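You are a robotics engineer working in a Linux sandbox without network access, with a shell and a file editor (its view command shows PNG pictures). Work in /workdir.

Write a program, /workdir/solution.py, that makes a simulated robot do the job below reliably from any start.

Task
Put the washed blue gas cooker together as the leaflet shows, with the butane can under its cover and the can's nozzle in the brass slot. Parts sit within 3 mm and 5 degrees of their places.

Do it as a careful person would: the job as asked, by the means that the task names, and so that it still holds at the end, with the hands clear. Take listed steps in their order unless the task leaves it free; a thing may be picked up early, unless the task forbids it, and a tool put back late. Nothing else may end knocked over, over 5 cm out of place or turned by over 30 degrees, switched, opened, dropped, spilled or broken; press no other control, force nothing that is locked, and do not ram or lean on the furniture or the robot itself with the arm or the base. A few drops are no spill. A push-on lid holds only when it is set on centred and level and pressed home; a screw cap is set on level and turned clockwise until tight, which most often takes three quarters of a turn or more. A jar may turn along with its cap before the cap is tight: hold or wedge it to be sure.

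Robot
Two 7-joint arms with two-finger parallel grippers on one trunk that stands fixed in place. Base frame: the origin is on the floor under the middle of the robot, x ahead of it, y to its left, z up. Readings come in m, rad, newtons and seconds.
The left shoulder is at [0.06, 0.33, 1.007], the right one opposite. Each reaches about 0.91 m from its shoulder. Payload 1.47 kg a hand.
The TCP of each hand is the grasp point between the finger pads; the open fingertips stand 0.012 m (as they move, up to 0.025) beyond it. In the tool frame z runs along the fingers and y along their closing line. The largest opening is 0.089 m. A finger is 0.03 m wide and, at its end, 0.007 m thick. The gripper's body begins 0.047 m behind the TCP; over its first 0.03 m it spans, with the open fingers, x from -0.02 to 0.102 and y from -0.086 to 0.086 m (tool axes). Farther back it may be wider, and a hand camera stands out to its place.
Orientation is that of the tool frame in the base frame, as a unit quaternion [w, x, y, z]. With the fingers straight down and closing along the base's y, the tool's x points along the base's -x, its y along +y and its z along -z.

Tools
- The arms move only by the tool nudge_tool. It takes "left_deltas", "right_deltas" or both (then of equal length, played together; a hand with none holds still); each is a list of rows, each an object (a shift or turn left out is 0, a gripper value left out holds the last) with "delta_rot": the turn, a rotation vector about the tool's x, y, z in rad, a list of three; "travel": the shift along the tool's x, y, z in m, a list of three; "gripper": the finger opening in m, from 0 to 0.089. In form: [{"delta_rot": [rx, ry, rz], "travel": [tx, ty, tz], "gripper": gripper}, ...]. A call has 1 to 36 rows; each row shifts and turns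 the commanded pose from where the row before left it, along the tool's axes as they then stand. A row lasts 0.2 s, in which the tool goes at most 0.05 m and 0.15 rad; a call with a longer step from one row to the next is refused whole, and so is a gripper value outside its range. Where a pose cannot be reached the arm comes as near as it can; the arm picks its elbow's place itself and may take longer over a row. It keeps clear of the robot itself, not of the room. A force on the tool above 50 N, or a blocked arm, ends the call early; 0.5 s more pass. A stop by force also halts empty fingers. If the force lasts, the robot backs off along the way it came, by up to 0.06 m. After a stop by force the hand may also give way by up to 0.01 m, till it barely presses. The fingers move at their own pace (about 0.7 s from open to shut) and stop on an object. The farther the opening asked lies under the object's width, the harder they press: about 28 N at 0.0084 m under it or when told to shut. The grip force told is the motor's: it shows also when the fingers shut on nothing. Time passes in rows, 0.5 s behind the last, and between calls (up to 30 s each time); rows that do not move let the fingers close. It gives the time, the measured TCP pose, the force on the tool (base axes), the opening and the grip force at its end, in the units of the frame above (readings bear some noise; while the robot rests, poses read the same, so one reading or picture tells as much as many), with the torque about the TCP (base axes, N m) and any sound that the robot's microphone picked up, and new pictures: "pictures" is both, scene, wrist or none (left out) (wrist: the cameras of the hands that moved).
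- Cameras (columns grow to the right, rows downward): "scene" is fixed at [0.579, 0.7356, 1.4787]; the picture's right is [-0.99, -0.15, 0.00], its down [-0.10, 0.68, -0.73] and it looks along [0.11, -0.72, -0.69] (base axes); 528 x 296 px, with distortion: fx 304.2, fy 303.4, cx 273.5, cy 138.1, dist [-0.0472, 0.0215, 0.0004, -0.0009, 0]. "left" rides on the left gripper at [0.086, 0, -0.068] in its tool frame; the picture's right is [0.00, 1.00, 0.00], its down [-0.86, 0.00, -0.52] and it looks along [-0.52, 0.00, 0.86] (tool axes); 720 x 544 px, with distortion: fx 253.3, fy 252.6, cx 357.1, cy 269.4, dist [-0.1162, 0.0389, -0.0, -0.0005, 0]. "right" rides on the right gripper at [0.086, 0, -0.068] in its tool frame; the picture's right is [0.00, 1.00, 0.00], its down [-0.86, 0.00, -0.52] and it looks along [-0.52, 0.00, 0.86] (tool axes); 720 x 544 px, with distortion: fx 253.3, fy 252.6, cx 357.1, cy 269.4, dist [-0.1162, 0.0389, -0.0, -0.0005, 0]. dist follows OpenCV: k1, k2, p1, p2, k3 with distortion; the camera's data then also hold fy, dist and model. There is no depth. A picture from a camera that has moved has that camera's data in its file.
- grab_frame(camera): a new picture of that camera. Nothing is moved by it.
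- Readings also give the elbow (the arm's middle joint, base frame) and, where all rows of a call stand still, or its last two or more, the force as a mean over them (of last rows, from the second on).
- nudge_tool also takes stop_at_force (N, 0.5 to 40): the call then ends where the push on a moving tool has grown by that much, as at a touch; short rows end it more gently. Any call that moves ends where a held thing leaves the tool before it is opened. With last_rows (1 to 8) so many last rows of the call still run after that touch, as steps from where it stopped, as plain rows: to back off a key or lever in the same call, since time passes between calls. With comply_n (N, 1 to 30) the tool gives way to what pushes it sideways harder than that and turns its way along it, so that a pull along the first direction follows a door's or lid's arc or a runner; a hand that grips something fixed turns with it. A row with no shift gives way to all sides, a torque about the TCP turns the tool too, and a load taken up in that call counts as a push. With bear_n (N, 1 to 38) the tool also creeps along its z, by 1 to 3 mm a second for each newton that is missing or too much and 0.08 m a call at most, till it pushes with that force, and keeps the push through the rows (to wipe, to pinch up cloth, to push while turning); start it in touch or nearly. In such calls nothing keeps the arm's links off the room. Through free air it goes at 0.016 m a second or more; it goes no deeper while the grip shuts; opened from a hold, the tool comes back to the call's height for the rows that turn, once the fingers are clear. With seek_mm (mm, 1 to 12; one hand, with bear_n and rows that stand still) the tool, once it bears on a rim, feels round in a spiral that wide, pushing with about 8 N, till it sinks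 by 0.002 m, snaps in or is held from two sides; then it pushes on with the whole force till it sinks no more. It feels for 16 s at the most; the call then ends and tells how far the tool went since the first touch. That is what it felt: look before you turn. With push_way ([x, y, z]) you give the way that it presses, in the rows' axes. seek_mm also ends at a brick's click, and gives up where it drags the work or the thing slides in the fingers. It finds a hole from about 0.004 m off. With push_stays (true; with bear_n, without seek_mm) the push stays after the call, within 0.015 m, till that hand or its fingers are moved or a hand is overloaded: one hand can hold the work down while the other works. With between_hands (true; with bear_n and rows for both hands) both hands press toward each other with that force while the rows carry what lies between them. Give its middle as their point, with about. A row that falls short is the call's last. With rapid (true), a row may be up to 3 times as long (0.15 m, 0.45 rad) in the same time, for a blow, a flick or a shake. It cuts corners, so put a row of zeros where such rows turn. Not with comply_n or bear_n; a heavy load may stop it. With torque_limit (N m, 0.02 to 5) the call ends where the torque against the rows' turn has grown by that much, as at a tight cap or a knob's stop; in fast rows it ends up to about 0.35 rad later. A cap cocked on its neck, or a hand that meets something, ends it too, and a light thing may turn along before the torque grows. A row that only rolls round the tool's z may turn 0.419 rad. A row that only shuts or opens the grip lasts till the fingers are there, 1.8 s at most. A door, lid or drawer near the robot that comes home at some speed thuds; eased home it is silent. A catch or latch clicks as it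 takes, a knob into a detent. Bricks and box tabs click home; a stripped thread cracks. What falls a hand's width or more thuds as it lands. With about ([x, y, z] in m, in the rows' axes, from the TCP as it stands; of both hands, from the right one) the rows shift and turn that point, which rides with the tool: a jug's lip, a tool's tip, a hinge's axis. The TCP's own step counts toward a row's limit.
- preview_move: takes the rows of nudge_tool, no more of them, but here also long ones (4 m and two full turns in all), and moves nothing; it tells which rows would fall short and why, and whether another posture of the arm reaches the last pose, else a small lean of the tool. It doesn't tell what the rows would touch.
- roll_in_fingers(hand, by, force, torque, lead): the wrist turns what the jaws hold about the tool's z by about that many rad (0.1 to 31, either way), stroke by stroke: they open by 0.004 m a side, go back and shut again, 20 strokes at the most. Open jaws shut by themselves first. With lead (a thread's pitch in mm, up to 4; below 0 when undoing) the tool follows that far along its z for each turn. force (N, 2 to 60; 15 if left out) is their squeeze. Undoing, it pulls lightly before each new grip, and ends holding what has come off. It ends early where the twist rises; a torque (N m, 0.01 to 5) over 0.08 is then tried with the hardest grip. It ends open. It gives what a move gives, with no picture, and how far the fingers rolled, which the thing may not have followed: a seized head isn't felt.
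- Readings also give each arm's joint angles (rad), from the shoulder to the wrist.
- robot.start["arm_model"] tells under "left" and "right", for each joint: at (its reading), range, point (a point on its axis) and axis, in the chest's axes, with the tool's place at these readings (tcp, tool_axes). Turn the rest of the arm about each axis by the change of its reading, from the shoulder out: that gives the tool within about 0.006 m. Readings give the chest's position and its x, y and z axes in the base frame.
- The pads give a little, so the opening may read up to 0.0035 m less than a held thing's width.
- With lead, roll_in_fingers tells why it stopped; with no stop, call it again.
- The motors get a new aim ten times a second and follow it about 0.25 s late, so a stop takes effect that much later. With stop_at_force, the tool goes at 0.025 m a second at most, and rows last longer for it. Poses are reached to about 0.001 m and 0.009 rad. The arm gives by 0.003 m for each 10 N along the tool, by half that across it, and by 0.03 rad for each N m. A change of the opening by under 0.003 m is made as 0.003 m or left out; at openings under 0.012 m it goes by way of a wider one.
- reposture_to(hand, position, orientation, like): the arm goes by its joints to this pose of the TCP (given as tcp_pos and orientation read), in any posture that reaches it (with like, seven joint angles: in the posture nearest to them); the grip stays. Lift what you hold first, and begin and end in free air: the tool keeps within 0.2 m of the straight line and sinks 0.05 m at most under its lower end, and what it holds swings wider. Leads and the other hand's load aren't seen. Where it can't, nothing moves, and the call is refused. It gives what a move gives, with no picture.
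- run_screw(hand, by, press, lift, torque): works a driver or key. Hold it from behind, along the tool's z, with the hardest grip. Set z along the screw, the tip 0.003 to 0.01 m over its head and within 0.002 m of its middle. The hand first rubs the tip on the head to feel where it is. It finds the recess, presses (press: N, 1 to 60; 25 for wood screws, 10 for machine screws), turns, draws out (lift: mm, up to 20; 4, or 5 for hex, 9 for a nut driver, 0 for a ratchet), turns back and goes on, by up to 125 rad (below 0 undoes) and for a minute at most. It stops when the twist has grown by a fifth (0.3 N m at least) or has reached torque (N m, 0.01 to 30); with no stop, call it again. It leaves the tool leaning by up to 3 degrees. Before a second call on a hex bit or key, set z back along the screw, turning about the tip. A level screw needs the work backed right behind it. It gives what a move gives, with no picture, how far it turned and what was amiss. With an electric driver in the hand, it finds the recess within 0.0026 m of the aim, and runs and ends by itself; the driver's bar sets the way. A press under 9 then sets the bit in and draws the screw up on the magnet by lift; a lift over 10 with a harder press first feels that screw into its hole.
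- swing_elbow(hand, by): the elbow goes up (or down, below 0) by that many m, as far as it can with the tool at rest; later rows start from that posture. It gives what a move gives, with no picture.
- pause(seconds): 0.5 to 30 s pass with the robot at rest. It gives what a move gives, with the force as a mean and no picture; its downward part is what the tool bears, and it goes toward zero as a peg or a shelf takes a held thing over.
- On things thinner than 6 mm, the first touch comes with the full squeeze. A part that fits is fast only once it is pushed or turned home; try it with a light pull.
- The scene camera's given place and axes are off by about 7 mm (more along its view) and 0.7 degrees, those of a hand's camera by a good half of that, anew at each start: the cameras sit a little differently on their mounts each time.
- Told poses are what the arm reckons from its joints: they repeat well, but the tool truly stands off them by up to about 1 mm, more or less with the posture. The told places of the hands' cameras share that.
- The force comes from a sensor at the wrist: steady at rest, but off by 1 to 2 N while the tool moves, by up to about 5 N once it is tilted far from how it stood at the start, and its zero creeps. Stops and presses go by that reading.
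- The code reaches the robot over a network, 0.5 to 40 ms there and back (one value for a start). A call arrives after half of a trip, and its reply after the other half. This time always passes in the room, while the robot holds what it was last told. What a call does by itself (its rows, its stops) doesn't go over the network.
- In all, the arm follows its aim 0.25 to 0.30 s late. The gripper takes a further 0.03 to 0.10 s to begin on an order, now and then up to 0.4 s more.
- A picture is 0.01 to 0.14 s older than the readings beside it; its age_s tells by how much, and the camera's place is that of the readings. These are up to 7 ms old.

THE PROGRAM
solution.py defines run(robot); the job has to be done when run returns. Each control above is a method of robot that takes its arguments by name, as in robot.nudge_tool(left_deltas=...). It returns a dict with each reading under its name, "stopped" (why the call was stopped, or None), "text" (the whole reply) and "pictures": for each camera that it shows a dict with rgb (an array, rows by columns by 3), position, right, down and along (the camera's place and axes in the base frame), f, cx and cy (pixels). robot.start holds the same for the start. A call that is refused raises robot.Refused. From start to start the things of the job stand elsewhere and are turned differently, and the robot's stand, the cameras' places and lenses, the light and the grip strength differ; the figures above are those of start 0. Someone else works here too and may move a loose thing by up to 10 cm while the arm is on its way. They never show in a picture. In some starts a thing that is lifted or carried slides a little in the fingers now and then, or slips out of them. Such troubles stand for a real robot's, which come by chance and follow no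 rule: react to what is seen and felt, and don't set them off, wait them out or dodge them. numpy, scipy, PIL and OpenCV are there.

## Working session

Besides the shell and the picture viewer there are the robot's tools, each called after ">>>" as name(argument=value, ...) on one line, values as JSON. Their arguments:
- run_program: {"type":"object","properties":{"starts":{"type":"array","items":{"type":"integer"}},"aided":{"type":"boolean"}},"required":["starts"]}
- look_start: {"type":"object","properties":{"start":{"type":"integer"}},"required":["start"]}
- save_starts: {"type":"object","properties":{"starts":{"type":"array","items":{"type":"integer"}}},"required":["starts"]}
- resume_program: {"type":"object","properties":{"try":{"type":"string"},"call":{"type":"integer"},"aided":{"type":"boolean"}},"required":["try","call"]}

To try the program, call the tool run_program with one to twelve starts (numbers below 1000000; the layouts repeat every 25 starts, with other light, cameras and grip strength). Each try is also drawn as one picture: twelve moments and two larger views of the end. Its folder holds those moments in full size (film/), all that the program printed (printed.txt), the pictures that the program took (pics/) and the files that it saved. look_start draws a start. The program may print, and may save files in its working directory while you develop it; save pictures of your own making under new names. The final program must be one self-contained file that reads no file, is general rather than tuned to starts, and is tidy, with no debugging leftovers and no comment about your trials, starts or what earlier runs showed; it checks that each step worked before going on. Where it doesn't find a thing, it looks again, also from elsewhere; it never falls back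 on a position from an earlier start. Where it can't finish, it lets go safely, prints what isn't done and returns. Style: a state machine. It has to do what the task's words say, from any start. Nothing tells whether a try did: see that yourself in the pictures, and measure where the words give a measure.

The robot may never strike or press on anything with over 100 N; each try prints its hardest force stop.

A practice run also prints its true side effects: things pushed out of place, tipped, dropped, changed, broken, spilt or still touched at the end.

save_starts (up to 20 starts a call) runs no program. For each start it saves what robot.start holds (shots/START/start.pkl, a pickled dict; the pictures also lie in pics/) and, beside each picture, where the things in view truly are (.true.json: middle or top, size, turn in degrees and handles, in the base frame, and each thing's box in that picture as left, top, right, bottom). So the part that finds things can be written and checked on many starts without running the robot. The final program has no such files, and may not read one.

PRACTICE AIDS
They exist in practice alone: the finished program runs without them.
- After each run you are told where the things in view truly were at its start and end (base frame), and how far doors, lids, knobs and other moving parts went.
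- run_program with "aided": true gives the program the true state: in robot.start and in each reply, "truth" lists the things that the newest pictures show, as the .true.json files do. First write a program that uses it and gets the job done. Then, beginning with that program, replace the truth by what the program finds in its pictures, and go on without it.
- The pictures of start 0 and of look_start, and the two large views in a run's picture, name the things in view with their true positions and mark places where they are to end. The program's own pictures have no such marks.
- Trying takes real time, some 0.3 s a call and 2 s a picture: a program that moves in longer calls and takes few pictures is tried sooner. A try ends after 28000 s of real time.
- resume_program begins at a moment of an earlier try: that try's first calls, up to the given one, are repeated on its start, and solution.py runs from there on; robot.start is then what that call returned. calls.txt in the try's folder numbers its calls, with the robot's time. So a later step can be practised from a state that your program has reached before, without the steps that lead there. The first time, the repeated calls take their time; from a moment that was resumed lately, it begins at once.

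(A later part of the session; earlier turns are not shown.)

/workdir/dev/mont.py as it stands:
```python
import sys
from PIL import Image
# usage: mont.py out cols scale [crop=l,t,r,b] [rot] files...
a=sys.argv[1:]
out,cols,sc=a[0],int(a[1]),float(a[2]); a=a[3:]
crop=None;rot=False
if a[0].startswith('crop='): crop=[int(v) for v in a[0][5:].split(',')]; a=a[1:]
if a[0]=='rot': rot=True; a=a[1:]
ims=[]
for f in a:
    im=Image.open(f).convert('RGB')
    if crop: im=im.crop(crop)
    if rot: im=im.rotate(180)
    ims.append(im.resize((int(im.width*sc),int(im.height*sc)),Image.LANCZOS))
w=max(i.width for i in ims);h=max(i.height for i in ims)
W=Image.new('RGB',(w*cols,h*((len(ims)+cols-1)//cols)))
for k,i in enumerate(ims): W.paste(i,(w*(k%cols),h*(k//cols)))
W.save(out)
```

View /workdir/v/a.png

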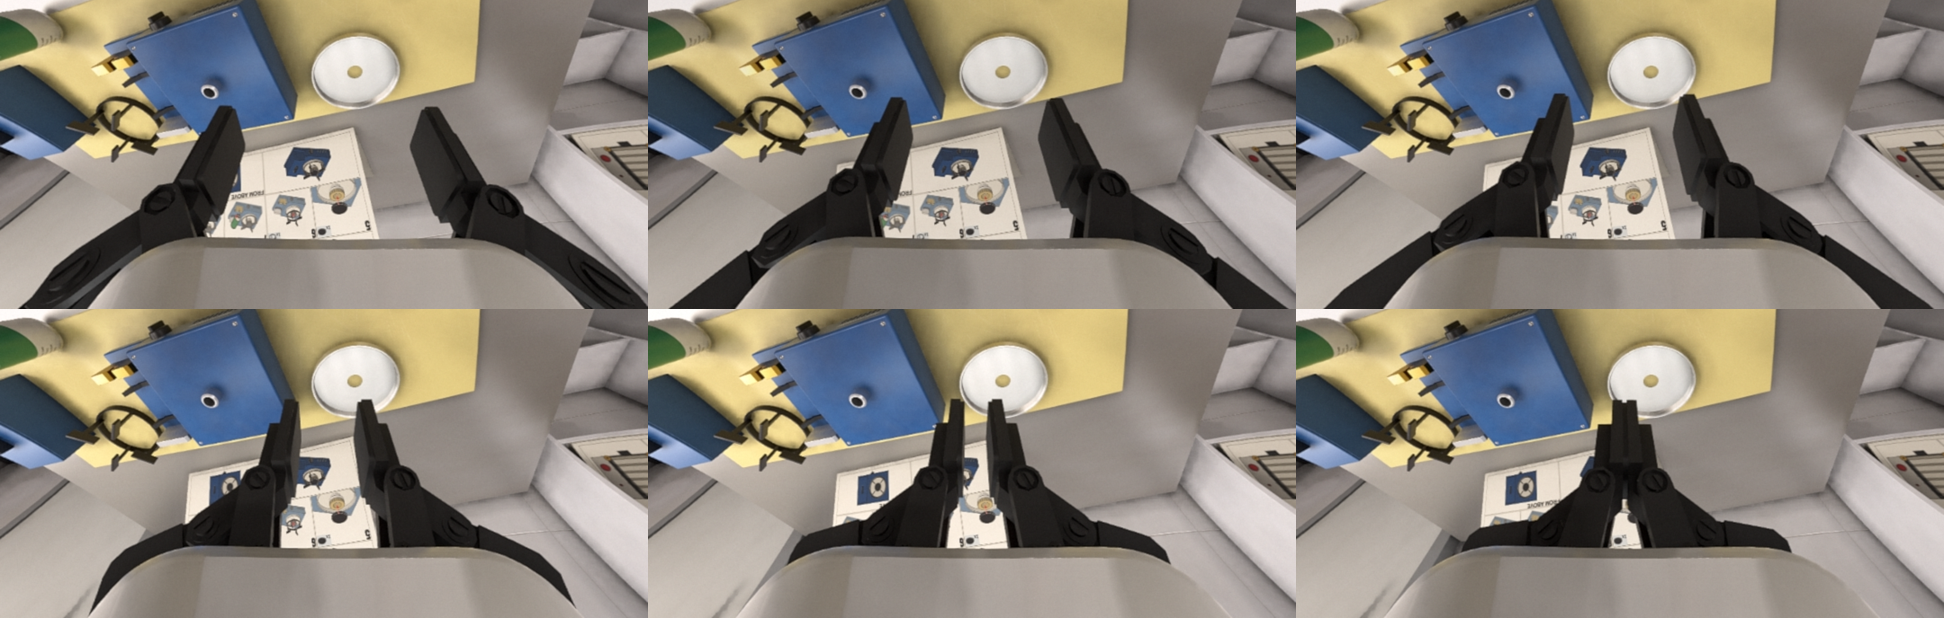

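```bash
cd /workdir; mkdir -p src; cat > src/a_geom.py <<'EOF'
"""Assembles the blue gas cooker as its leaflet shows.

The hand cameras find each part by fitting an edge model of it to their pictures.  A planner picks a hand
and a grasp that suit both the place where the part lies and its seat on the cooker.  A state machine
takes the parts through look, grasp, carry, align, seat, release and check, in the leaflet's order.
All lengths are in metres, angles in radians, and poses are 4 x 4 matrices in the base frame.
"""
import itertools
import math
import traceback

import cv2
import numpy as np
from scipy import ndimage
from scipy.spatial.transform import Rotation

# ---------------------------------------------------------------------------------------------- geometry

X, Y, Z = np.eye(3)
MM = 0.001
DEG = math.pi / 180


def unit(v):
    v = np.asarray(v, float)
    return v / np.maximum(np.linalg.norm(v, axis=-1, keepdims=True), 1e-12)


def rot(vector):
    """The rotation matrix of a rotation vector."""
    return Rotation.from_rotvec(vector).as_matrix()


def rotvec(matrix):
    return Rotation.from_matrix(matrix).as_rotvec()


def pose(position=(0, 0, 0), rotation=None):
    T = np.eye(4)
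    T[:3, 3] = position
    if rotation is not None:
        T[:3, :3] = rotation
    return T


def inverse(T):
    return pose(-T[:3, :3].T @ T[:3, 3], T[:3, :3].T)


def apply(T, points):
    return np.asarray(points) @ T[:3, :3].T + T[:3, 3]


def shifted(T, shift):
    """The pose moved by a shift given in the base frame."""
    return pose(T[:3, 3] + shift, T[:3, :3])


def turn_z(angle):
    return pose(rotation=rot(Z * angle))


def swing(a, b):
    """The rotation vector of the least turn that takes direction a to direction b."""
    axis = np.cross(a, b)
    if np.linalg.norm(axis) < 1e-9:
        axis = np.cross(a, X if abs(a[0]) < 0.9 else Y)
    return unit(axis) * angle_between(a, b)


def angle_between(a, b):
    return math.atan2(np.linalg.norm(np.cross(a, b)), np.dot(a, b))


def wrap(angle, period=2 * math.pi):
    return (angle + period / 2) % period - period / 2


def heading(T):
    return math.atan2(T[1, 0], T[0, 0])


def gap(A, B):
    """The distance and the angle between two poses."""
    return np.linalg.norm(A[:3, 3] - B[:3, 3]), np.linalg.norm(rotvec(A[:3, :3].T @ B[:3, :3]))


FINGERS_DOWN = np.diag([-1.0, 1.0, -1.0])
EOF
cat > src/b_kin.py <<'EOF'

# -------------------------------------------------------------------------------------------- kinematics


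class Chain:
    """One arm's joints, with forward and inverse kinematics for many poses at a time."""

    def __init__(self, start, hand):
        model = start["arm_model"][hand]
        chest = pose(start["chest position"], np.array(start["chest axes"]).T)
        self.zero = np.array(model["at"])
        self.low, self.high = np.array(model["range"]).T
        self.axes = unit(np.array(model["axis"]) @ chest[:3, :3].T)
        self.points = apply(chest, model["point"])
        self.tool = pose(apply(chest, model["tcp"]), told_pose(start, hand)[:3, :3])
        self.shoulder = self.points[0]
        self.skews = np.array([np.cross(np.eye(3), a) for a in self.axes])

    def forward(self, q):
        """Tool rotations and positions, and each joint's axis and point, for rows of joint angles."""
        R, t = np.tile(np.eye(3), (len(q), 1, 1)), np.zeros((len(q), 3))
        axes, points = [], []
        for j, K in enumerate(self.skews):
            axes.append(R @ self.axes[j])
            points.append(R @ self.points[j] + t)
            d = (q[:, j] - self.zero[j])[:, None, None]
            R = R @ (np.eye(3) + np.sin(d) * K + (1 - np.cos(d)) * (K @ K))
            t = points[-1] - R @ self.points[j]
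        return R @ self.tool[:3, :3], R @ self.tool[:3, 3] + t, np.stack(axes, 1), np.stack(points, 1)

    def solve(self, targets, seeds, rounds=40, settle=0.25):
        """Damped least squares from the seeds; the spare joint settles toward an upright elbow."""
        targets = np.asarray(targets)
        q = np.array(np.broadcast_to(seeds, (len(targets), 7)), float)
        low, high = self.low + 0.04, self.high - 0.04
        high[3] = 2.75
        for k in range(rounds + 1):
            R, p, axes, points = self.forward(q)
            error = np.hstack([targets[:, :3, 3] - p, 0.2 * rotvec(targets[:, :3, :3] @ R.transpose(0, 2, 1))])
            if k == rounds:
                break
            J = np.concatenate([np.cross(axes, p[:, None] - points), 0.2 * axes], 2).transpose(0, 2, 1)
            damping = 1e-5 + 0.05 * (error ** 2).sum(1)[:, None, None]
            Jinv = np.linalg.solve(J @ J.transpose(0, 2, 1) + damping * np.eye(6), J).transpose(0, 2, 1)
            wish = 3 * (np.maximum(low + 0.3 - q, 0) - np.maximum(q - high + 0.3, 0))
            wish[:, 2] -= 0.7 * q[:, 2]
            wish *= settle if k < rounds - 5 else 0
            step = wish + (Jinv @ (error[:, :, None] - J @ wish[:, :, None]))[:, :, 0]
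            step /= np.maximum(1, np.abs(step).max(1, keepdims=True) / 0.4)
            q = np.clip(q + step, low, high)
        return q, np.linalg.norm(error, axis=1) < 0.5 * MM

    def strain(self, q):
        """How awkward postures are: near a joint's end, stretched out, or with a low elbow or wrist."""
        points = self.forward(q)[3]
        room = np.minimum(q - self.low, self.high - q)
        return (np.maximum(0.35 - room, 0).sum(1) * 4 + np.maximum(0.85 - q[:, 3], 0) * 4
                + np.maximum(q[:, 3] - 2.55, 0) * 4 + np.maximum(0.25 - np.abs(q[:, 5]), 0) * 2
                + np.maximum(self.shoulder[2] + 0.05 - points[:, 3, 2], 0) * 10 + 0.1 * np.abs(q[:, 2]))

    def postures(self, targets):
        """The least strained posture for each pose, and its strain (infinite where out of reach)."""
        targets = np.asarray(targets)
        way = targets[:, :3, 3] - self.shoulder
        straight = self.forward(np.zeros((1, 7)))[1][0] - self.shoulder
        seeds = np.tile([0.0, 0.3, 0.0, 1.6, 0.0, 1.3, 0.0], (len(targets), 1))
        seeds[:, 0] = wrap(np.arctan2(way[:, 1], way[:, 0]) - math.atan2(straight[1], straight[0])) * self.axes[0, 2]
        R, _, axes, _ = self.forward(seeds)
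        local = R.transpose(0, 2, 1) @ targets[:, :3, :3]
        roll = np.arctan2(local[:, 1, 0] - local[:, 0, 1], local[:, 0, 0] + local[:, 1, 1])
        seeds[:, 6] = roll * np.sign((axes[:, 6] * R[:, :, 2]).sum(1))
        other = seeds.copy()
        other[:, 6] -= np.sign(seeds[:, 6]) * 2 * math.pi
        near_end = np.abs(seeds[:, 6]) > 2.2
        q, ok = self.solve(targets, np.clip(seeds, self.low, self.high))
        strain = np.where(ok, self.strain(q), np.inf)
        if near_end.any():
            q2, ok2 = self.solve(targets[near_end], np.clip(other[near_end], self.low, self.high))
            strain2 = np.where(ok2, self.strain(q2), np.inf)
            better = strain2 < strain[near_end]
            index = np.flatnonzero(near_end)[better]
            q[index], strain[index] = q2[better], strain2[better]
        return q, strain


def told_pose(reply, hand):
    w, x, y, z = reply[hand + "_orientation"]
    return pose(reply[hand + "_tcp_pos"], Rotation.from_quat([x, y, z, w]).as_matrix())
EOF
cat > dev/t_kin.py <<'EOF'
import pickle,time
exec(open('src/a_geom.py').read()); exec(open('src/b_kin.py').read())
np.set_printoptions(precision=3,suppress=True,linewidth=170)
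st=pickle.load(open('shots/3/start.pkl','rb'))
C=Chain(st,'left'); CR=Chain(st,'right')
for q,p in [([0.255, 0.106, 0.005, 1.817, 0.0, 1.22, -1.885],0),([0.353, 0.103, -0.098, 1.826, 0.012, 1.211, 1.11],0),([0]*7,0)]:
    R,p,a,pt=C.forward(np.array([q],float)); print(p,R[0].round(3).tolist(),pt[0].round(3).tolist())
print(CR.forward(np.zeros((1,7)))[1])
T=[pose([0.6,0.1,0.8],rot(Z*y)@FINGERS_DOWN) for y in np.arange(-3,3.2,0.5)]
for ch in (C,CR):
    t=time.time(); q,s=ch.postures(T); print(time.time()-t); print(np.c_[q,s])
for tilt in (0,10,20,30,45,60):
  for yaw in (0.5,1.57,3.14):
    xs=np.arange(0.6,1.0,0.005)
    T=[pose([x,0.33,0.81],rot(-Y*tilt*DEG)@rot(Z*yaw)@FINGERS_DOWN) for x in xs]
    t=time.time(); q,s=C.postures(T); print(tilt,yaw,xs[np.isfinite(s)].max(), xs[s<0.8].max() if (s<0.8).any() else None,q[np.isfinite(s)][-1],time.time()-t)
EOF
python3 dev/t_kin.py
```

```text
[[0.55  0.2   1.001]] [[-0.543, -0.84, -0.001], [-0.84, 0.543, -0.001], [0.001, 0.001, -1.0]] [[0.06, 0.33, 1.007], [0.06, 0.33, 1.007], [0.09, 0.322, 1.298], [0.14, 0.309, 1.293], [0.477, 0.219, 1.247], [0.477, 0.219, 1.247], [0.55, 0.2, 1.15]]
[[0.55  0.2   0.999]] [[0.653, 0.757, 0.002], [0.757, -0.653, -0.001], [0.0, 0.002, -1.0]] [[0.06, 0.33, 1.007], [0.06, 0.33, 1.007], [0.088, 0.32, 1.298], [0.139, 0.307, 1.293], [0.476, 0.219, 1.246], [0.476, 0.219, 1.246], [0.549, 0.2, 1.149]]
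[[-0.041  0.33   1.889]] [[-1.0, -0.0, -0.0], [0.0, -1.0, 0.0], [-0.0, 0.0, 1.0]] [[0.06, 0.33, 1.007], [0.06, 0.33, 1.007], [0.06, 0.33, 1.3], [0.113, 0.33, 1.3], [0.035, 0.33, 1.642], [0.035, 0.33, 1.642], [-0.041, 0.33, 1.739]]
[[-0.041 -0.33   1.889]]
0.023819446563720703
[[-1.997 -1.985  0.938  1.665  2.128  2.164 -0.034    inf]
 [-1.996 -1.985  0.939  1.665  2.128  2.163  0.466    inf]
 [-1.996 -1.985  0.939  1.665  2.127  2.163  0.966    inf]
 [-1.996 -1.985  0.939  1.666  2.128  2.163  1.466    inf]
 [-1.996 -1.985  0.937  1.666  2.129  2.164  1.966    inf]
 [-1.997 -1.985  0.936  1.667  2.13   2.166  2.467    inf]
 [-1.965 -1.985  0.995  1.653  2.071  2.119  2.949    inf]
 [-1.869 -1.858  1.201  1.635  1.854  1.943  3.014    inf]
 [-1.886 -1.922  1.134  1.665  1.925  2.004  3.014    inf]
 [-1.919 -1.946  1.092  1.712  1.978  2.098  3.014    inf]
 [-1.928 -1.978  1.069  1.643  1.994  2.059 -1.358  2.746]
 [-1.932 -1.985  1.06   1.643  2.003  2.066 -0.855  2.788]
 [-1.949 -1.985  1.027  1.647  2.039  2.094 -0.344    inf]]
0.021778345108032227
[[-2.142 -1.927  0.635  1.013  2.467  2.045  0.258  2.197]
 [-2.255 -1.985  0.394  1.031  2.721  2.111 -0.148    inf]
 [-2.226 -1.977  0.454  1.026  2.658  2.097 -0.673  2.481]
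 [-2.001 -1.897  0.81   1.314  2.142  2.388  3.014    inf]
 [-2.009 -1.904  0.79   1.251  2.226  2.286  3.014    inf]
 [-2.03  -1.919  0.753  1.195  2.312  2.203  3.014    inf]
 [-2.072 -1.919  0.739  1.078  2.371  2.03   3.014    inf]
 [-2.141 -1.928  0.634  1.016  2.467  2.045  3.014    inf]
 [-2.141 -1.929  0.633  1.016  2.468  2.045  2.541  2.21 ]
 [-2.139 -1.927  0.638  1.016  2.464  2.044  2.04   2.202]
 [-2.14  -1.927  0.637  1.016  2.466  2.044  1.54   2.203]
 [-2.141 -1.927  0.636  1.015  2.467  2.044  1.04   2.201]
 [-2.142 -1.927  0.635  1.014  2.468  2.045  0.541  2.2  ]]
0 0.5 0.7750000000000001 None [ 2.972 -1.794 -0.474  0.695 -2.639  1.966 -2.49 ] 0.021573543548583984
0 1.57 0.7750000000000001 None [ 2.973 -1.793 -0.473  0.692 -2.64   1.966 -1.42 ] 0.02138662338256836
0 3.14 0.7750000000000001 None [ 2.973 -1.792 -0.473  0.69  -2.639  1.965  0.149] 0.042269229888916016
10 0.5 0.8200000000000002 None [ 2.987 -1.8   -0.468  0.649 -2.68   1.75  -2.508] 0.0216522216796875
10 1.57 0.8200000000000002 None [ 2.988 -1.798 -0.466  0.647 -2.681  1.75  -1.439] 0.02119612693786621
10 3.14 0.8200000000000002 None [ 2.989 -1.797 -0.466  0.644 -2.681  1.749  0.13 ] 0.042459964752197266
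20 0.5 0.8600000000000002 None [ 2.992 -1.823 -0.474  0.623 -2.706  1.529 -2.514] 0.021371126174926758
20 1.57 0.8600000000000002 None [ 2.993 -1.822 -0.473  0.62  -2.707  1.528 -1.445] 0.022143840789794922
20 3.14 0.8600000000000002 None [ 2.994 -1.821 -0.472  0.617 -2.706  1.527  0.124] 0.0425410270690918
30 0.5 0.8950000000000002 None [ 3.005 -1.841 -0.48   0.565 -2.73   1.285 -2.519] 0.022449016571044922
30 1.57 0.8950000000000002 None [ 3.006 -1.84  -0.479  0.562 -2.73   1.284 -1.45 ] 0.02138996124267578
30 3.14 0.8950000000000002 None [ 3.007 -1.838 -0.477  0.559 -2.731  1.283  0.119] 0.04242372512817383
45 0.5 0.9300000000000003 None [ 2.989 -1.914 -0.541  0.555 -2.741  0.932 -2.487] 0.021569252014160156
45 1.57 0.9300000000000003 None [ 2.99  -1.913 -0.54   0.553 -2.741  0.932 -1.418] 0.021211624145507812
45 3.14 0.9300000000000003 None [ 2.991 -1.912 -0.538  0.551 -2.741  0.931  0.151] 0.04225587844848633
60 0.5 0.8350000000000002 None [ 2.233 -1.984 -1.463  1.514 -2.689  0.809 -1.808] 0.025409936904907227
60 1.57 0.8350000000000002 None [ 2.234 -1.984 -1.463  1.514 -2.689  0.81  -0.738] 0.0242919921875
60 3.14 0.8350000000000002 None [ 2.234 -1.984 -1.462  1.514 -2.688  0.809  0.831] 0.04680824279785156
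```

```bash
cd /workdir; python3 - <<'EOF'
s=open('src/b_kin.py').read()
s=s.replace("""        straight = self.forward(np.zeros((1, 7)))[1][0] - self.shoulder
        seeds = np.tile([0.0, 0.3, 0.0, 1.6, 0.0, 1.3, 0.0], (len(targets), 1))
""","""        seeds = np.tile([0.0, 0.3, 0.0, 1.6, 0.0, 1.3, 0.0], (len(targets), 1))
        straight = self.forward(seeds[:1])[1][0] - self.shoulder
""")
open('src/b_kin.py','w').write(s)
EOF
python3 dev/t_kin.py | tail -46
```

```text
0.02335810661315918
[[ 0.403  0.589  0.     1.725  0.     0.828  0.544  0.   ]
 [ 0.402  0.589  0.     1.725  0.     0.828  1.044  0.   ]
 [ 0.402  0.589  0.     1.726  0.     0.827  1.544  0.   ]
 [ 0.402  0.588 -0.     1.726  0.     0.827  2.044  0.   ]
 [ 0.403  0.588 -0.     1.726 -0.     0.827  2.544  0.   ]
 [ 0.694  0.618 -0.342  1.72   0.262  0.848  2.878  0.728]
 [ 0.381  0.588  0.025  1.726 -0.019  0.827 -2.727  0.091]
 [ 0.403  0.588 -0.     1.726 -0.001  0.827 -2.238  0.   ]
 [ 0.403  0.589 -0.     1.726 -0.001  0.828 -1.738  0.   ]
 [ 0.403  0.589 -0.     1.725 -0.     0.828 -1.239  0.   ]
 [ 0.403  0.589 -0.     1.725 -0.     0.828 -0.739  0.   ]
 [ 0.403  0.589  0.     1.725  0.     0.828 -0.239  0.   ]
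 [ 0.403  0.589  0.     1.725  0.     0.828  0.261  0.   ]]
0.021932125091552734
[[ 0.672  0.979  0.     1.045  0.001  1.118  0.531  0.   ]
 [ 0.672  0.979  0.     1.044  0.001  1.119  0.031  0.   ]
 [ 0.672  0.979 -0.     1.043  0.     1.119 -0.469  0.   ]
 [ 0.673  0.979 -0.     1.043 -0.     1.119 -0.968  0.   ]
 [ 0.673  0.979 -0.     1.044 -0.001  1.119 -1.468  0.   ]
 [ 0.673  0.979 -0.     1.045 -0.001  1.118 -1.968  0.   ]
 [ 0.673  0.978 -0.     1.046 -0.001  1.117 -2.468  0.   ]
 [ 0.533  0.994  0.254  1.042 -0.235  1.131 -2.865  0.669]
 [ 0.729  0.98  -0.102  1.047  0.094  1.118  2.774  0.287]
 [ 0.672  0.977 -0.     1.048  0.     1.116  2.315  0.   ]
 [ 0.672  0.977  0.     1.047  0.     1.116  1.814  0.   ]
 [ 0.672  0.978  0.     1.047  0.001  1.117  1.314  0.   ]
 [ 0.672  0.978  0.     1.046  0.001  1.118  0.814  0.   ]]
0 0.5 0.7800000000000001 0.7750000000000001 [ 0.     1.212 -0.     0.592 -0.     1.337 -2.641] 0.042488813400268555
0 1.57 0.7800000000000001 0.7750000000000001 [ 0.     1.214 -0.     0.588 -0.     1.339 -1.571] 0.021383047103881836
0 3.14 0.7800000000000001 0.7750000000000001 [-0.     1.216  0.     0.585  0.     1.341 -0.002] 0.021158695220947266
10 0.5 0.8250000000000002 0.8200000000000002 [ 0.     1.29  -0.     0.498 -0.     1.18  -2.641] 0.04184150695800781
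10 1.57 0.8250000000000002 0.8200000000000002 [ 0.     1.294 -0.     0.49  -0.     1.184 -1.571] 0.021073341369628906
10 3.14 0.8250000000000002 0.8200000000000002 [-0.     1.298  0.     0.482  0.     1.187 -0.002] 0.021498441696166992
20 0.5 0.8650000000000002 0.8550000000000002 [ 0.     1.38  -0.     0.4   -0.     1.012 -2.641] 0.044347524642944336
20 1.57 0.8650000000000002 0.8550000000000002 [ 0.     1.371 -0.     0.416 -0.     1.005 -1.571] 0.021583080291748047
20 3.14 0.8650000000000002 0.8550000000000002 [-0.     1.394 -0.     0.374  0.     1.024 -0.002] 0.021443605422973633
30 0.5 0.8950000000000002 0.8900000000000002 [ 0.     1.326 -0.     0.585 -0.001  0.707 -2.641] 0.04285001754760742
30 1.57 0.8950000000000002 0.8900000000000002 [ 0.     1.328 -0.     0.582 -0.001  0.709 -1.571] 0.021651268005371094
30 3.14 0.8950000000000002 0.8900000000000002 [-0.     1.329  0.     0.579  0.     0.71  -0.002] 0.021239519119262695
45 0.5 0.9300000000000003 0.9200000000000003 [ 0.     1.414 -0.     0.58  -0.001  0.362 -2.641] 0.04257678985595703
45 1.57 0.9300000000000003 0.9200000000000003 [ 0.     1.415 -0.     0.578 -0.001  0.363 -1.571] 0.024276018142700195
45 3.14 0.9300000000000003 0.9200000000000003 [-0.     1.416  0.     0.576  0.     0.364 -0.002] 0.022183656692504883
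60 0.5 0.9450000000000003 0.9300000000000003 [ 0.     1.571 -0.001  0.472 -0.001  0.051 -2.64 ] 0.043081045150756836
60 1.57 0.9450000000000003 0.9300000000000003 [ 0.     1.572 -0.001  0.471 -0.001  0.052 -1.569] 0.021300792694091797
60 3.14 0.9450000000000003 0.9300000000000003 [-0.     1.573  0.     0.468  0.     0.054 -0.002] 0.02180337905883789
```

```bash
cd /workdir; df -h . | tail -1; cat > dev/rec.py <<'EOF'

# ---- development only: records every reply
import pickle as _pickle
class Recorder:
    def __init__(self, robot):
        self._robot = robot; self.start = robot.start; self.Refused = robot.Refused
        self.log = []; self._keep('start', {}, robot.start)
    def _keep(self, name, kw, r):
        d = {k: v for k, v in r.items() if k not in ('pictures', 'text')}
        d['pictures'] = {c: {k: v for k, v in p.items() if k != 'rgb'} for c, p in r.get('pictures', {}).items()}
        self.log.append((name, kw, d))
    def __getattr__(self, name):
        def call(**kw):
            r = getattr(self._robot, name)(**kw)
            self._keep(name, kw, r)
            return r
        return call
    def save(self):
        _pickle.dump(self.log, open('log.pkl', 'wb'))
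EOF
cat > dev/x2.py <<'EOF'

CAM_P=np.array([0.086,0,-0.068]); CAM_A=np.array([-0.5175,0,0.8557])
class XA:
    def __init__(s,robot,h):
        s.r=robot;s.h=h;s.ch=Chain(robot.start,h);s.aim=told_pose(robot.start,h);s.last=robot.start
    def move(s,T,step=0.045,grip=None,**kw):
        w=rotvec(s.aim[:3,:3].T@T[:3,:3]);d=T[:3,3]-s.aim[:3,3]
        n=int(max(1,np.ceil(np.linalg.norm(d)/step),np.ceil(np.linalg.norm(w)/0.14)))
        rows=[{'travel':((s.aim[:3,:3]@rot(w*i/n)).T@d/n).tolist(),'delta_rot':(w/n).tolist()} for i in range(n)]
        if grip is not None: rows[0]['gripper']=grip
        s.last=s.r.nudge_tool(**{s.h+'_deltas':rows},**kw); s.aim=T
        m=told_pose(s.last,s.h)
        if s.last['stopped'] or gap(m,T)[0]>0.003: print('short',s.last['stopped'],gap(m,T)); s.aim=m
        return s.last
    def travel(s,T,safe=0.98):
        up=shifted(T,Z*max(0,safe-T[2,3]))
        q,st=s.ch.postures([T,up])
        if not np.isfinite(st).all(): print('no reach',T[:3,3]); return False
        q=s.ch.solve([up],q[0],settle=0)[0][0]
        if s.aim[2,3]<safe: s.move(shifted(s.aim,Z*(safe-s.aim[2,3])))
        x,y,z,w=Rotation.from_matrix(up[:3,:3]).as_quat()
        try: s.last=s.r.reposture_to(hand=s.h,position=up[:3,3].tolist(),orientation=[w,x,y,z],like=q.tolist())
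        except s.r.Refused as e: print('refused',e); return False
        s.aim=up; s.move(T); return True
    def look(s,target,dist,yaw,tilt):
        R=rot(Z*yaw)@rot(Y*tilt)@FINGERS_DOWN
        T=pose(np.array(target)-R@CAM_A*dist-R@CAM_P,R)
        if s.travel(T): s.move(T,pictures='wrist')
def truths(robot):
    out={}
    for n,k,r in robot.log:
        for t in r.get('truth') or []: out[t['name']]=t
    return out
EOF
cat > dev/e2.py <<'EOF'
def run(robot):
    robot=Recorder(robot)
    try: run2(robot)
    finally: robot.save()
def run2(robot):
    L,R=XA(robot,'left'),XA(robot,'right')
    c=lambda n: np.array(truths(robot)[n]['centre'])
    L.travel(pose([0.35,0.5,1.05],rot(Z*0.7)@FINGERS_DOWN))
    R.look(c('blue cooker body'),0.27,-0.7,0)
    R.move(R.aim,pictures='both')
    for yaw,tilt,d in [(-0.3,0.4,0.27),(-1.57,0.2,0.26),(-2.3,0.3,0.25),(-3.14,0.4,0.26),(-3.14,0,0.26),(2.3,0.2,0.25),(1.57,0.1,0.25),(1.0,-0.3,0.25),(0,-0.4,0.27)]:
        R.look(c('blue cooker body')+[0,-0.03,0],d,yaw,tilt)
    for yaw,tilt,d in [(-3.14,0.0,0.19),(1.57,-0.2,0.19),(0,-0.4,0.2)]:
        R.look(c('blue cooker body')+[0,-0.09,0.01],d,yaw,tilt)
    for yaw,tilt,d in [(0,0.4,0.19),(-3.14,0.1,0.19),(1.57,-0.2,0.19),(0,-0.4,0.2)]:
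        R.look(c('black pan support')+[0,0,0.01],d,yaw,tilt)
    for yaw,tilt,d in [(0,0.4,0.2),(-3.14,0.1,0.2),(1.57,-0.2,0.2),(0,-0.4,0.2)]:
        R.look(c('blue can cover')+[0,0,0.03],d,yaw,tilt)
    for yaw,tilt,d in [(-3.14,0.0,0.18),(1.57,-0.2,0.18),(0,-0.5,0.18)]:
        R.look(c('green butane can')+[0,0,0.05],d,yaw,tilt)
    for w in (0.06,0.03,0.0): R.move(R.aim,grip=w,pictures='wrist')
    R.travel(pose([0.35,-0.5,1.05],rot(Z*-0.7)@FINGERS_DOWN))
    for yaw,tilt,d in [(0.3,0.4,0.27),(1.57,0.2,0.26),(3.14,0.3,0.26),(-1.57,0.1,0.25),(0,-0.4,0.27)]:
        L.look(c('blue cooker body')+[0,0.03,0.02],d,yaw,tilt)
    for n in ['brass flame ring','black burner cap','round drip pan','silver burner cup']:
        for yaw,tilt,d in [(0,0.45,0.12),(0,-0.5,0.13),(1.57,-0.1,0.13),(3.14,0.0,0.13)]:
            L.look(c(n)+[0,0,0.015],d+(0.05 if 'pan' in n else 0),yaw,tilt)
    for w in (0.06,0.03,0.0): L.move(L.aim,grip=w,pictures='wrist')
    L.travel(pose([0.35,0.5,1.05],rot(Z*0.7)@FINGERS_DOWN))
EOF
cat src/a_geom.py src/b_kin.py dev/rec.py dev/x2.py dev/e2.py > solution.py
```

```text
/dev/vda        252G  1.5G   80G   2% /
```

>>> run_program(starts=[13,22], aided=true)

```text
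start 13: the program ran to its end; ended at 239 s after 157 calls; force stops 0; side effects: none; picture: runs/008_start13/film.png
truly, at the start (base frame, m): blue cooker body middle [0.552, 0.092, 0.793], turned -90.0 degrees; round drip pan middle [0.636, 0.327, 0.76], turned -90.0 degrees; black pan support middle [0.631, -0.143, 0.78], turned -90.0 degrees; silver burner cup middle [0.407, 0.321, 0.764], turned -100.0 degrees; brass flame ring middle [0.462, 0.447, 0.76], turned 19.0 degrees; black burner cap middle [0.564, 0.461, 0.759], turned 91.0 degrees; green butane can middle [0.438, -0.147, 0.82], turned 166.0 degrees; blue can cover middle [0.459, -0.286, 0.794], turned 3.0 degrees; yellow prep board middle [0.561, 0.092, 0.746], turned -90.0 degrees
truly, at the end (base frame, m): blue cooker body middle [0.552, 0.092, 0.793], turned -90.0 degrees; round drip pan middle [0.636, 0.327, 0.76], turned -90.0 degrees; black pan support middle [0.631, -0.143, 0.78], turned -90.0 degrees; silver burner cup middle [0.407, 0.321, 0.764], turned -100.0 degrees; brass flame ring middle [0.462, 0.447, 0.76], turned 19.0 degrees; black burner cap middle [0.564, 0.461, 0.759], turned 91.0 degrees; green butane can middle [0.438, -0.147, 0.82], turned 166.0 degrees; blue can cover middle [0.459, -0.286, 0.794], turned 3.0 degrees
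no reach [0.5653808  0.05786083 0.96409036]
no reach [ 0.65648028 -0.143       0.88191629]
no reach [ 0.48304604 -0.286       0.92581305]
no reach [ 0.40271682 -0.286       0.91218341]
refused it found no way there; nothing moved
no reach [0.66791796 0.327      0.84561579]
no reach [0.58848222 0.327      0.84706702]
no reach [0.44360703 0.321      0.79983543]
no reach [0.40270189 0.321      0.82592479]

start 22: the program ran to its end; ended at 266 s after 169 calls; force stops 0; side effects: none; picture: runs/008_start22/film.png
truly, at the start (base frame, m): blue cooker body middle [0.602, -0.074, 0.793], turned -90.0 degrees; round drip pan middle [0.686, 0.161, 0.76], turned -90.0 degrees; black pan support middle [0.681, -0.309, 0.78], turned -90.0 degrees; silver burner cup middle [0.436, 0.129, 0.758], turned -150.0 degrees; brass flame ring middle [0.542, 0.287, 0.76], turned 11.0 degrees; black burner cap middle [0.68, 0.289, 0.759], turned 81.0 degrees; green butane can middle [0.474, -0.26, 0.82], turned -74.0 degrees; blue can cover middle [0.495, -0.453, 0.794], turned 96.0 degrees
truly, at the end (base frame, m): blue cooker body middle [0.602, -0.074, 0.793], turned -90.0 degrees; round drip pan middle [0.686, 0.161, 0.76], turned -90.0 degrees; black pan support middle [0.681, -0.309, 0.78], turned -90.0 degrees; silver burner cup middle [0.436, 0.129, 0.758], turned -150.0 degrees; brass flame ring middle [0.542, 0.287, 0.76], turned 11.0 degrees; black burner cap middle [0.68, 0.289, 0.759], turned 81.0 degrees; green butane can middle [0.474, -0.26, 0.82], turned -74.0 degrees; blue can cover middle [0.495, -0.453, 0.794], turned 96.0 degrees
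no reach [ 0.70648028 -0.309       0.88191629]
no reach [ 0.62471682 -0.309       0.87818341]
no reach [ 0.42648222 -0.26        0.94206702]
no reach [ 0.6153808  -0.03986083  0.98409036]
no reach [0.71660703 0.289      0.79483543]
no reach [0.71791796 0.161      0.84561579]
short None (np.float64(0.0032832680422998114), np.float64(0.005876765098876418))
short None (np.float64(0.0033573139368488366), np.float64(0.008953478809965056))
```

```bash
cd /workdir; cat > dev/data.py <<'EOF'
import pickle,glob,json,os,numpy as np
from PIL import Image
def load_run(d):
    """list of (hand, picture dict, reply, truth dict) for the wrist pictures of a run"""
    f=glob.glob(d+'/**/log.pkl',recursive=True)[0]
    log=pickle.load(open(f,'rb'))
    files={h:sorted(glob.glob(f'{d}/pics/*_{h}.png')) for h in ('left','right','scene')}
    out=[];T={};last=None
    for name,kw,r in log:
        if 'left_tcp_pos' in r: last=r
        for t in r.get('truth') or []: T[t['name']]=t
        for h,p in r['pictures'].items():
            fn=files[h].pop(0)
            if h=='scene': continue
            j=json.load(open(fn[:-3]+'json')); assert np.allclose(j['position'],p['position'],atol=2e-4),fn
            p=dict(p); p['file']=fn
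            out.append((h,p,last,dict(T)))
    return out,log
def rgb(p):
    if 'rgb' not in p: p['rgb']=np.array(Image.open(p['file']).convert('RGB'))
    return p
NAMES={'body':'blue cooker body','pan':'round drip pan','support':'black pan support','cup':'silver burner cup','ring':'brass flame ring','cap':'black burner cap','can':'green butane can','cover':'blue can cover','board':'yellow prep board','leaflet':'gas cooker leaflet'}
EOF
python3 - <<'EOF'
import sys; sys.path.insert(0,'dev')
from data import *
for r in ('runs/008_start13','runs/008_start22'):
    D,log=load_run(r)
    print([(i,h[0],os.path.basename(p['file'])[:3]) for i,(h,p,rr,T) in enumerate(D)])
    print(log[0][2]['truth'][0])
EOF
ls runs/008_start13; python3 dev/mont.py v/a.png 6 0.42 crop=0,0,720,450 $(ls runs/008_start13/pics/*t.png | sed -n 3,52p)
```

```text
[(0, 'r', '000'), (1, 'l', '000'), (2, 'r', '006'), (3, 'r', '007'), (4, 'r', '011'), (5, 'r', '016'), (6, 'r', '021'), (7, 'r', '025'), (8, 'r', '030'), (9, 'r', '035'), (10, 'r', '040'), (11, 'r', '046'), (12, 'r', '051'), (13, 'r', '056'), (14, 'r', '061'), (15, 'r', '066'), (16, 'r', '071'), (17, 'r', '076'), (18, 'r', '081'), (19, 'r', '086'), (20, 'r', '090'), (21, 'r', '095'), (22, 'r', '098'), (23, 'r', '100'), (24, 'r', '101'), (25, 'l', '107'), (26, 'l', '111'), (27, 'l', '115'), (28, 'l', '120'), (29, 'l', '125'), (30, 'l', '130'), (31, 'l', '134'), (32, 'l', '139'), (33, 'l', '144'), (34, 'l', '149'), (35, 'l', '153'), (36, 'l', '158'), (37, 'l', '163'), (38, 'l', '167'), (39, 'l', '172'), (40, 'l', '176'), (41, 'l', '181'), (42, 'l', '182'), (43, 'l', '183'), (44, 'l', '184')]
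{'name': 'blue cooker body', 'centre': [0.552, 0.092, 0.793], 'size': [0.26, 0.208, 0.083], 'yaw': -90.0, 'tilt': 0, 'foot_top_z': [0.752, 0.835]}
[(0, 'r', '000'), (1, 'l', '000'), (2, 'r', '006'), (3, 'r', '007'), (4, 'r', '011'), (5, 'r', '016'), (6, 'r', '021'), (7, 'r', '026'), (8, 'r', '030'), (9, 'r', '035'), (10, 'r', '040'), (11, 'r', '045'), (12, 'r', '051'), (13, 'r', '056'), (14, 'r', '061'), (15, 'r', '066'), (16, 'r', '071'), (17, 'r', '076'), (18, 'r', '081'), (19, 'r', '086'), (20, 'r', '091'), (21, 'r', '095'), (22, 'r', '100'), (23, 'r', '105'), (24, 'r', '106'), (25, 'r', '107'), (26, 'r', '108'), (27, 'l', '116'), (28, 'l', '121'), (29, 'l', '125'), (30, 'l', '130'), (31, 'l', '134'), (32, 'l', '139'), (33, 'l', '144'), (34, 'l', '148'), (35, 'l', '153'), (36, 'l', '158'), (37, 'l', '162'), (38, 'l', '167'), (39, 'l', '172'), (40, 'l', '176'), (41, 'l', '181'), (42, 'l', '185'), (43, 'l', '190'), (44, 'l', '194'), (45, 'l', '196'), (46, 'l', '197'), (47, 'l', '198')]
{'name': 'blue cooker body', 'centre': [0.602, -0.074, 0.793], 'size': [0.26, 0.208, 0.083], 'yaw': -90.0, 'tilt': 0, 'foot_top_z': [0.752, 0.835]}
calls.txt
film
film.png
log.pkl
pics
printed.txt
solution.py
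```

View /workdir/v/a.png

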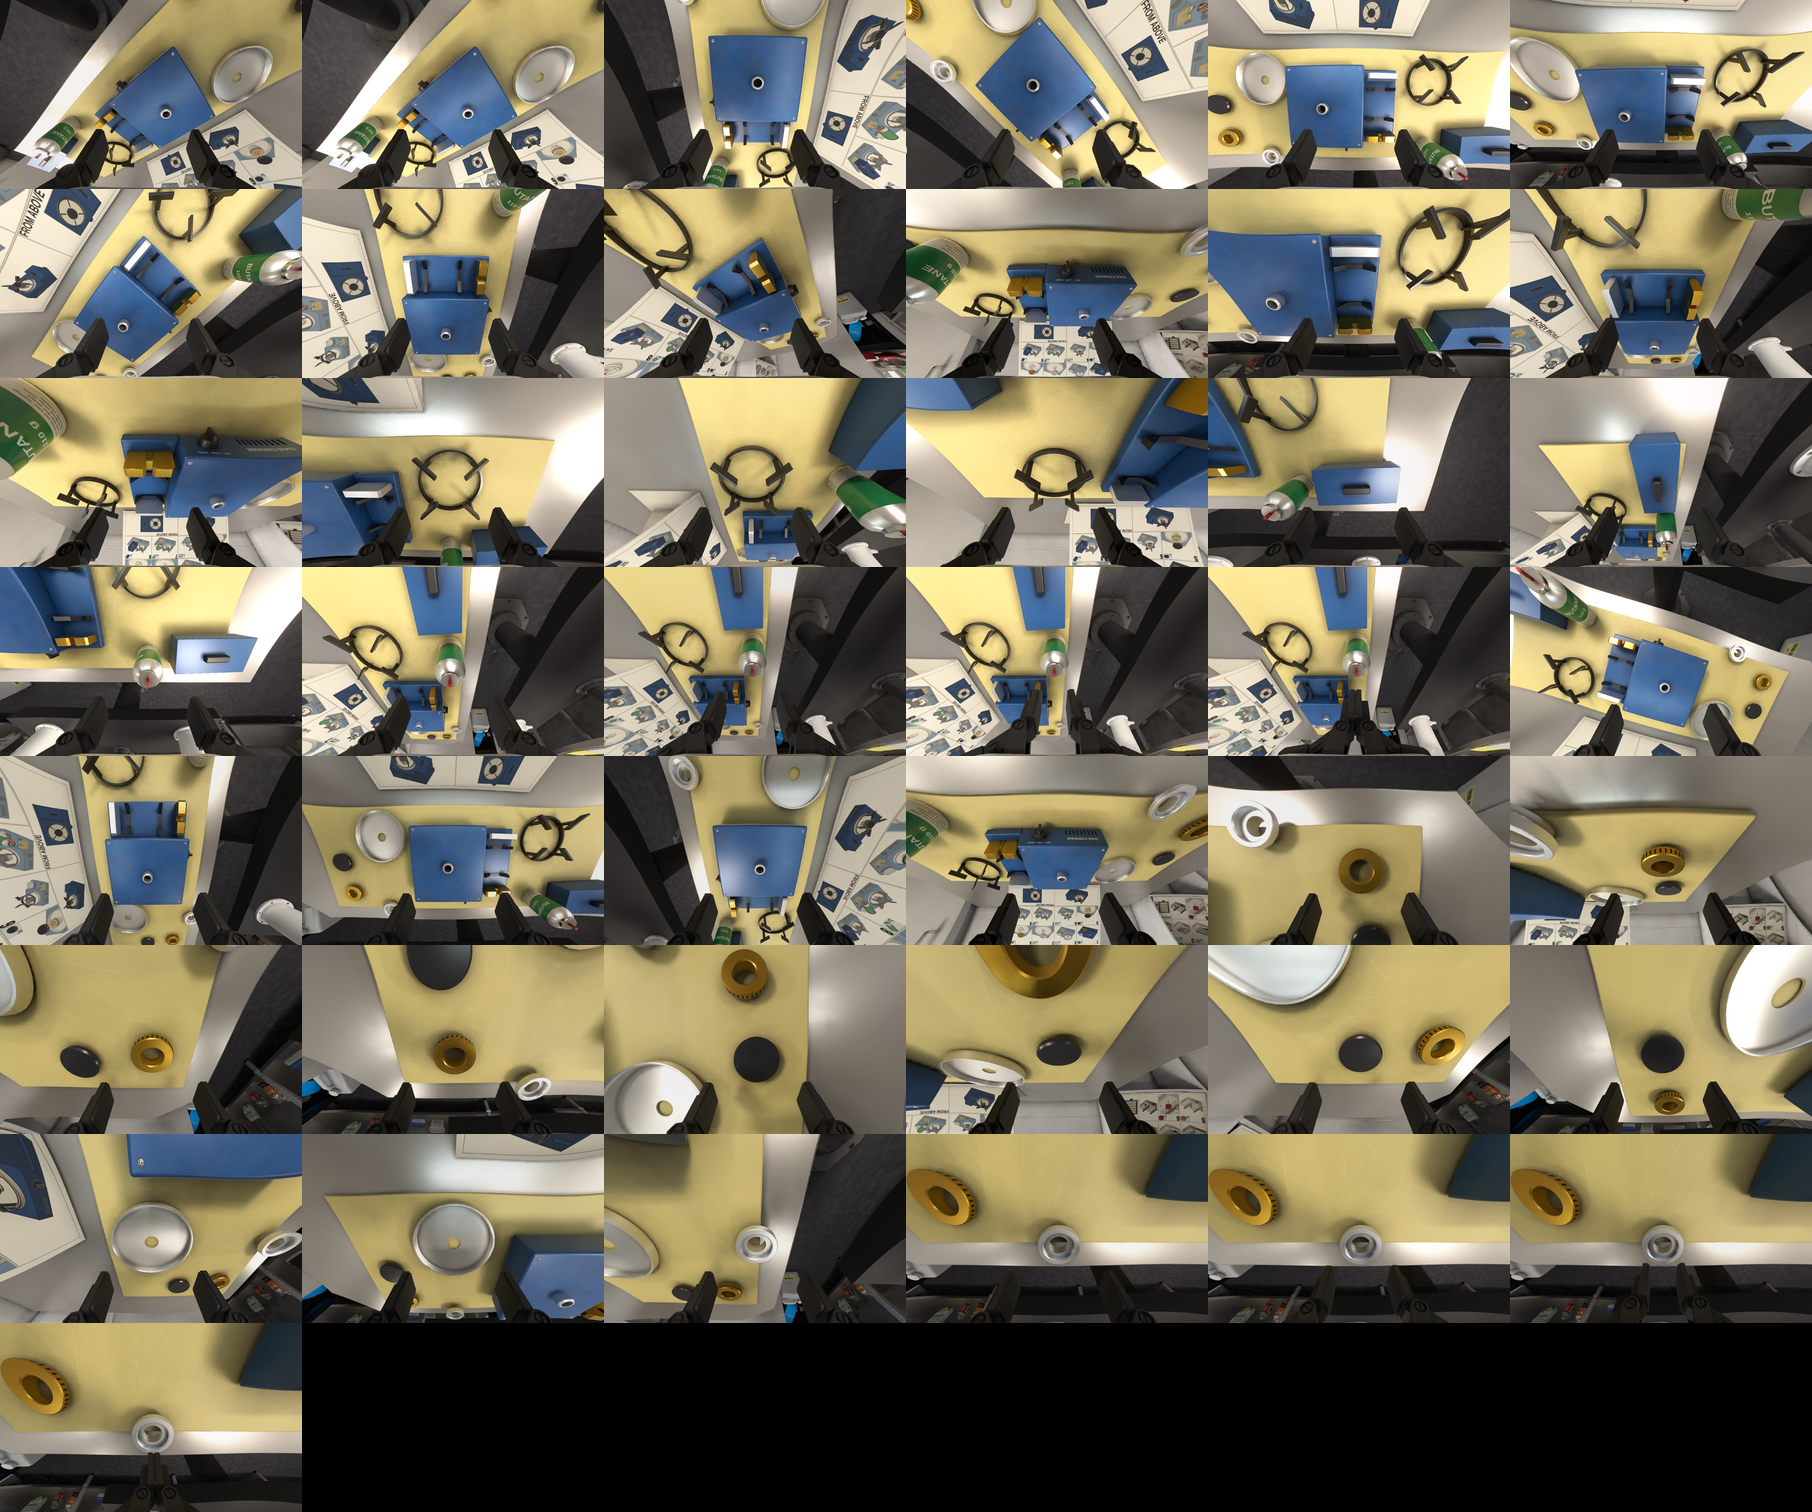

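```bash
cd /workdir; cat > dev/ba.py <<'EOF'
import sys; sys.path.insert(0,'dev')
from data import *
exec(open('src/a_geom.py').read()); exec(open('src/b_kin.py').read())
from scipy.optimize import least_squares
np.set_printoptions(precision=2,suppress=True,linewidth=170)
MOUNT=pose([0.0866,0,-0.068],np.array([[0,1,0],[-0.8557,0,-0.5175],[-0.5175,0,0.8557]]).T)
def campose(p): 
    R=np.array([p['right'],p['down'],p['along']]).T; u,_,v=np.linalg.svd(R); return pose(p['position'],u@v)
def proj(p,Pc,fs=1):
    x=Pc[:,:2]/Pc[:,2:]; r2=(x**2).sum(1,keepdims=True); k1,k2,p1,p2,k3=p['dist']
    xd=x*(1+k1*r2+k2*r2**2)
    xd[:,0]+=2*p1*x[:,0]*x[:,1]+p2*(r2[:,0]+2*x[:,0]**2); xd[:,1]+=p1*(r2[:,0]+2*x[:,1]**2)+2*p2*x[:,0]*x[:,1]
    return xd*[p['f']*fs,p['fy']*fs]+[p['cx'],p['cy']]
def d6(v): return pose(v[:3]*MM,rot(v[3:6]*DEG))
if __name__=='__main__':
  for run in ('runs/008_start13','runs/008_start22'):
    D,log=load_run(run)
    t=D[0][3]['blue cooker body']; B=pose([*t['centre'][:2],0.752],rot(Z*t['yaw']*DEG))@pose([0,0.009,0])
    P0=np.array([[-0.122,-0.087,0.065],[-0.122,0.087,0.065],[0.039,-0.087,0.065],[0.039,0.087,0.065],[-0.042,0,0.083]])
    for hand in ('left','right'):
      V=[(rgb(p),r) for h,p,r,T in D[2:] if h==hand]
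      x=np.zeros(6+15); obs=[]
      for rnd,win in enumerate((12,6,4)):
        obs=[]
        for i,(p,r) in enumerate(V):
            C=campose(p)@d6(x); Pc=apply(inverse(C)@B,P0+x[6:21].reshape(5,3)*MM)
            im=cv2.GaussianBlur(p['rgb'].astype(np.float32),(0,0),0.8)+4
            nb=im[...,0]/im[...,2]
            for k,uv in enumerate(proj(p,Pc)):
                if Pc[k,2]<0.05 or np.linalg.norm(Pc[k])>0.33 or not(20<uv[0]<700 and 20<uv[1]<420) or C[2,3]<0.9 or k==4: continue
                u,v=np.round(uv).astype(int)
                w=nb[v-20:v+21,u-20:u+21]; 
                th=cv2.morphologyEx(w,cv2.MORPH_TOPHAT,np.ones((13,13),np.uint8))
                lab,n=ndimage.label(th>0.2)
                best=None
                for j in range(1,n+1):
                    m=lab==j
                    if not 5<m.sum()<150: continue
                    ring=ndimage.binary_dilation(m,iterations=3)&~ndimage.binary_dilation(m,iterations=2)
                    if np.median(w[ring])>0.6: continue
                    c=np.array(ndimage.center_of_mass(np.minimum(th,0.4)*m))[::-1]+[u-20,v-20]
                    if np.linalg.norm(c-uv)<win and (best is None or np.linalg.norm(c-uv)<np.linalg.norm(best-uv)): best=c
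                if best is not None: obs.append((i,k,best))
        for mode in (['tool','cam'] if rnd==2 else ['cam']):
          for free in ([0,1] if rnd==2 else [0]):
            def f(x):
                out=[]
                for i,k,uv in obs:
                    p,r=V[i]; C=(campose(p) if mode=='cam' else told_pose(r,hand)@MOUNT)@d6(x)
                    out.append(proj(p,apply(inverse(C)@B,P0[k:k+1]+x[6+3*k:9+3*k]*MM),1+x[18]*0.01*free)[0]-uv-x[19:21]*free)
                return np.r_[np.concatenate(out),x*0.02]
            s=least_squares(f,x,loss='soft_l1',f_scale=0.5); 
            if not free: x=s.x
            if rnd==2: print(run,hand,mode,len(obs),'rms %.2f'%np.sqrt(np.mean(s.fun[:-21]**2)),'cam',s.x[:6],'intr',s.x[18:21],'pts',(P0[:4]*1000+s.x[6:18].reshape(4,3)).round(1).tolist() if not free else '')
EOF
python3 dev/ba.py
```

```text
runs/008_start13 left tool 14 rms 0.13 cam [-5.68 -2.76  2.45 -0.12  0.66 -0.63] intr [0. 0. 0.] pts [[-119.1, -86.4, 65.6], [-121.5, 84.3, 65.5], [37.3, -83.8, 66.6], [35.1, 86.3, 65.5]]
runs/008_start13 left tool 14 rms 0.10 cam [-6.85 -3.14  2.04 -0.41  0.55 -1.05] intr [ 1.39  1.75 -0.94] pts 
runs/008_start13 left cam 14 rms 0.10 cam [-3.8  -2.76 -0.53 -0.16  0.31  0.42] intr [0. 0. 0.] pts [[-120.6, -86.2, 65.7], [-119.4, 86.1, 65.8], [37.3, -87.3, 65.9], [38.3, 84.8, 66.1]]
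runs/008_start13 left cam 14 rms 0.09 cam [-3.73 -2.14 -1.88 -0.27  0.33  0.41] intr [-0.13 -0.2  -1.09] pts 
runs/008_start13 right tool 39 rms 0.28 cam [ 1.75  5.04 -0.61  0.25  0.41 -0.17] intr [0. 0. 0.] pts [[-119.8, -83.8, 66.7], [-119.4, 86.0, 67.2], [36.2, -84.3, 66.5], [36.5, 85.6, 66.8]]
runs/008_start13 right tool 39 rms 0.23 cam [ 0.69  4.63 -0.52  0.35  0.31 -0.17] intr [0.02 1.68 0.96] pts 
runs/008_start13 right cam 39 rms 0.19 cam [ 1.99  5.06 -0.45  0.19  0.4  -0.23] intr [0. 0. 0.] pts [[-119.6, -83.5, 66.4], [-119.2, 86.5, 66.7], [36.4, -84.0, 66.7], [36.9, 86.0, 66.9]]
runs/008_start13 right cam 39 rms 0.15 cam [ 1.52  4.72  0.15  0.4   0.32 -0.22] intr [-0.24  0.98  1.38] pts 
runs/008_start22 left tool 13 rms 0.12 cam [-2.11  1.36 -8.97 -0.53  0.42  0.44] intr [0. 0. 0.] pts [[-119.8, -85.1, 66.0], [-119.6, 85.6, 65.7], [36.8, -85.1, 66.2], [36.9, 85.2, 66.9]]
runs/008_start22 left tool 13 rms 0.08 cam [-2.57  1.   -4.81  0.33  0.24  0.52] intr [-1.86  1.37  4.35] pts 
runs/008_start22 left cam 13 rms 0.09 cam [-1.71  1.72 -8.66 -0.5   0.35 -0.45] intr [0. 0. 0.] pts [[-118.0, -85.5, 65.1], [-120.0, 85.0, 65.7], [38.2, -83.2, 66.0], [36.0, 86.6, 66.6]]
runs/008_start22 left cam 13 rms 0.08 cam [-2.09  1.6  -6.22 -0.    0.24 -0.43] intr [-1.08  0.9   2.48] pts 
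runs/008_start22 right tool 44 rms 0.26 cam [ 1.71 -1.34 -1.57 -0.59 -0.15  0.15] intr [0. 0. 0.] pts [[-119.9, -85.3, 65.7], [-120.2, 84.9, 65.7], [36.3, -85.2, 65.9], [36.1, 85.0, 66.1]]
runs/008_start22 right tool 44 rms 0.23 cam [ 2.17 -2.   -0.57 -0.27 -0.15  0.18] intr [-0.46 -0.47  2.14] pts 
runs/008_start22 right cam 44 rms 0.21 cam [ 1.99 -0.86 -1.6  -0.57 -0.19  0.04] intr [0. 0. 0.] pts [[-119.7, -85.1, 66.3], [-119.7, 84.6, 66.5], [36.3, -84.9, 66.6], [36.1, 84.9, 66.7]]
runs/008_start22 right cam 44 rms 0.19 cam [ 2.3  -1.1  -0.73 -0.35 -0.2   0.07] intr [-0.46 -0.28  1.25] pts 
```

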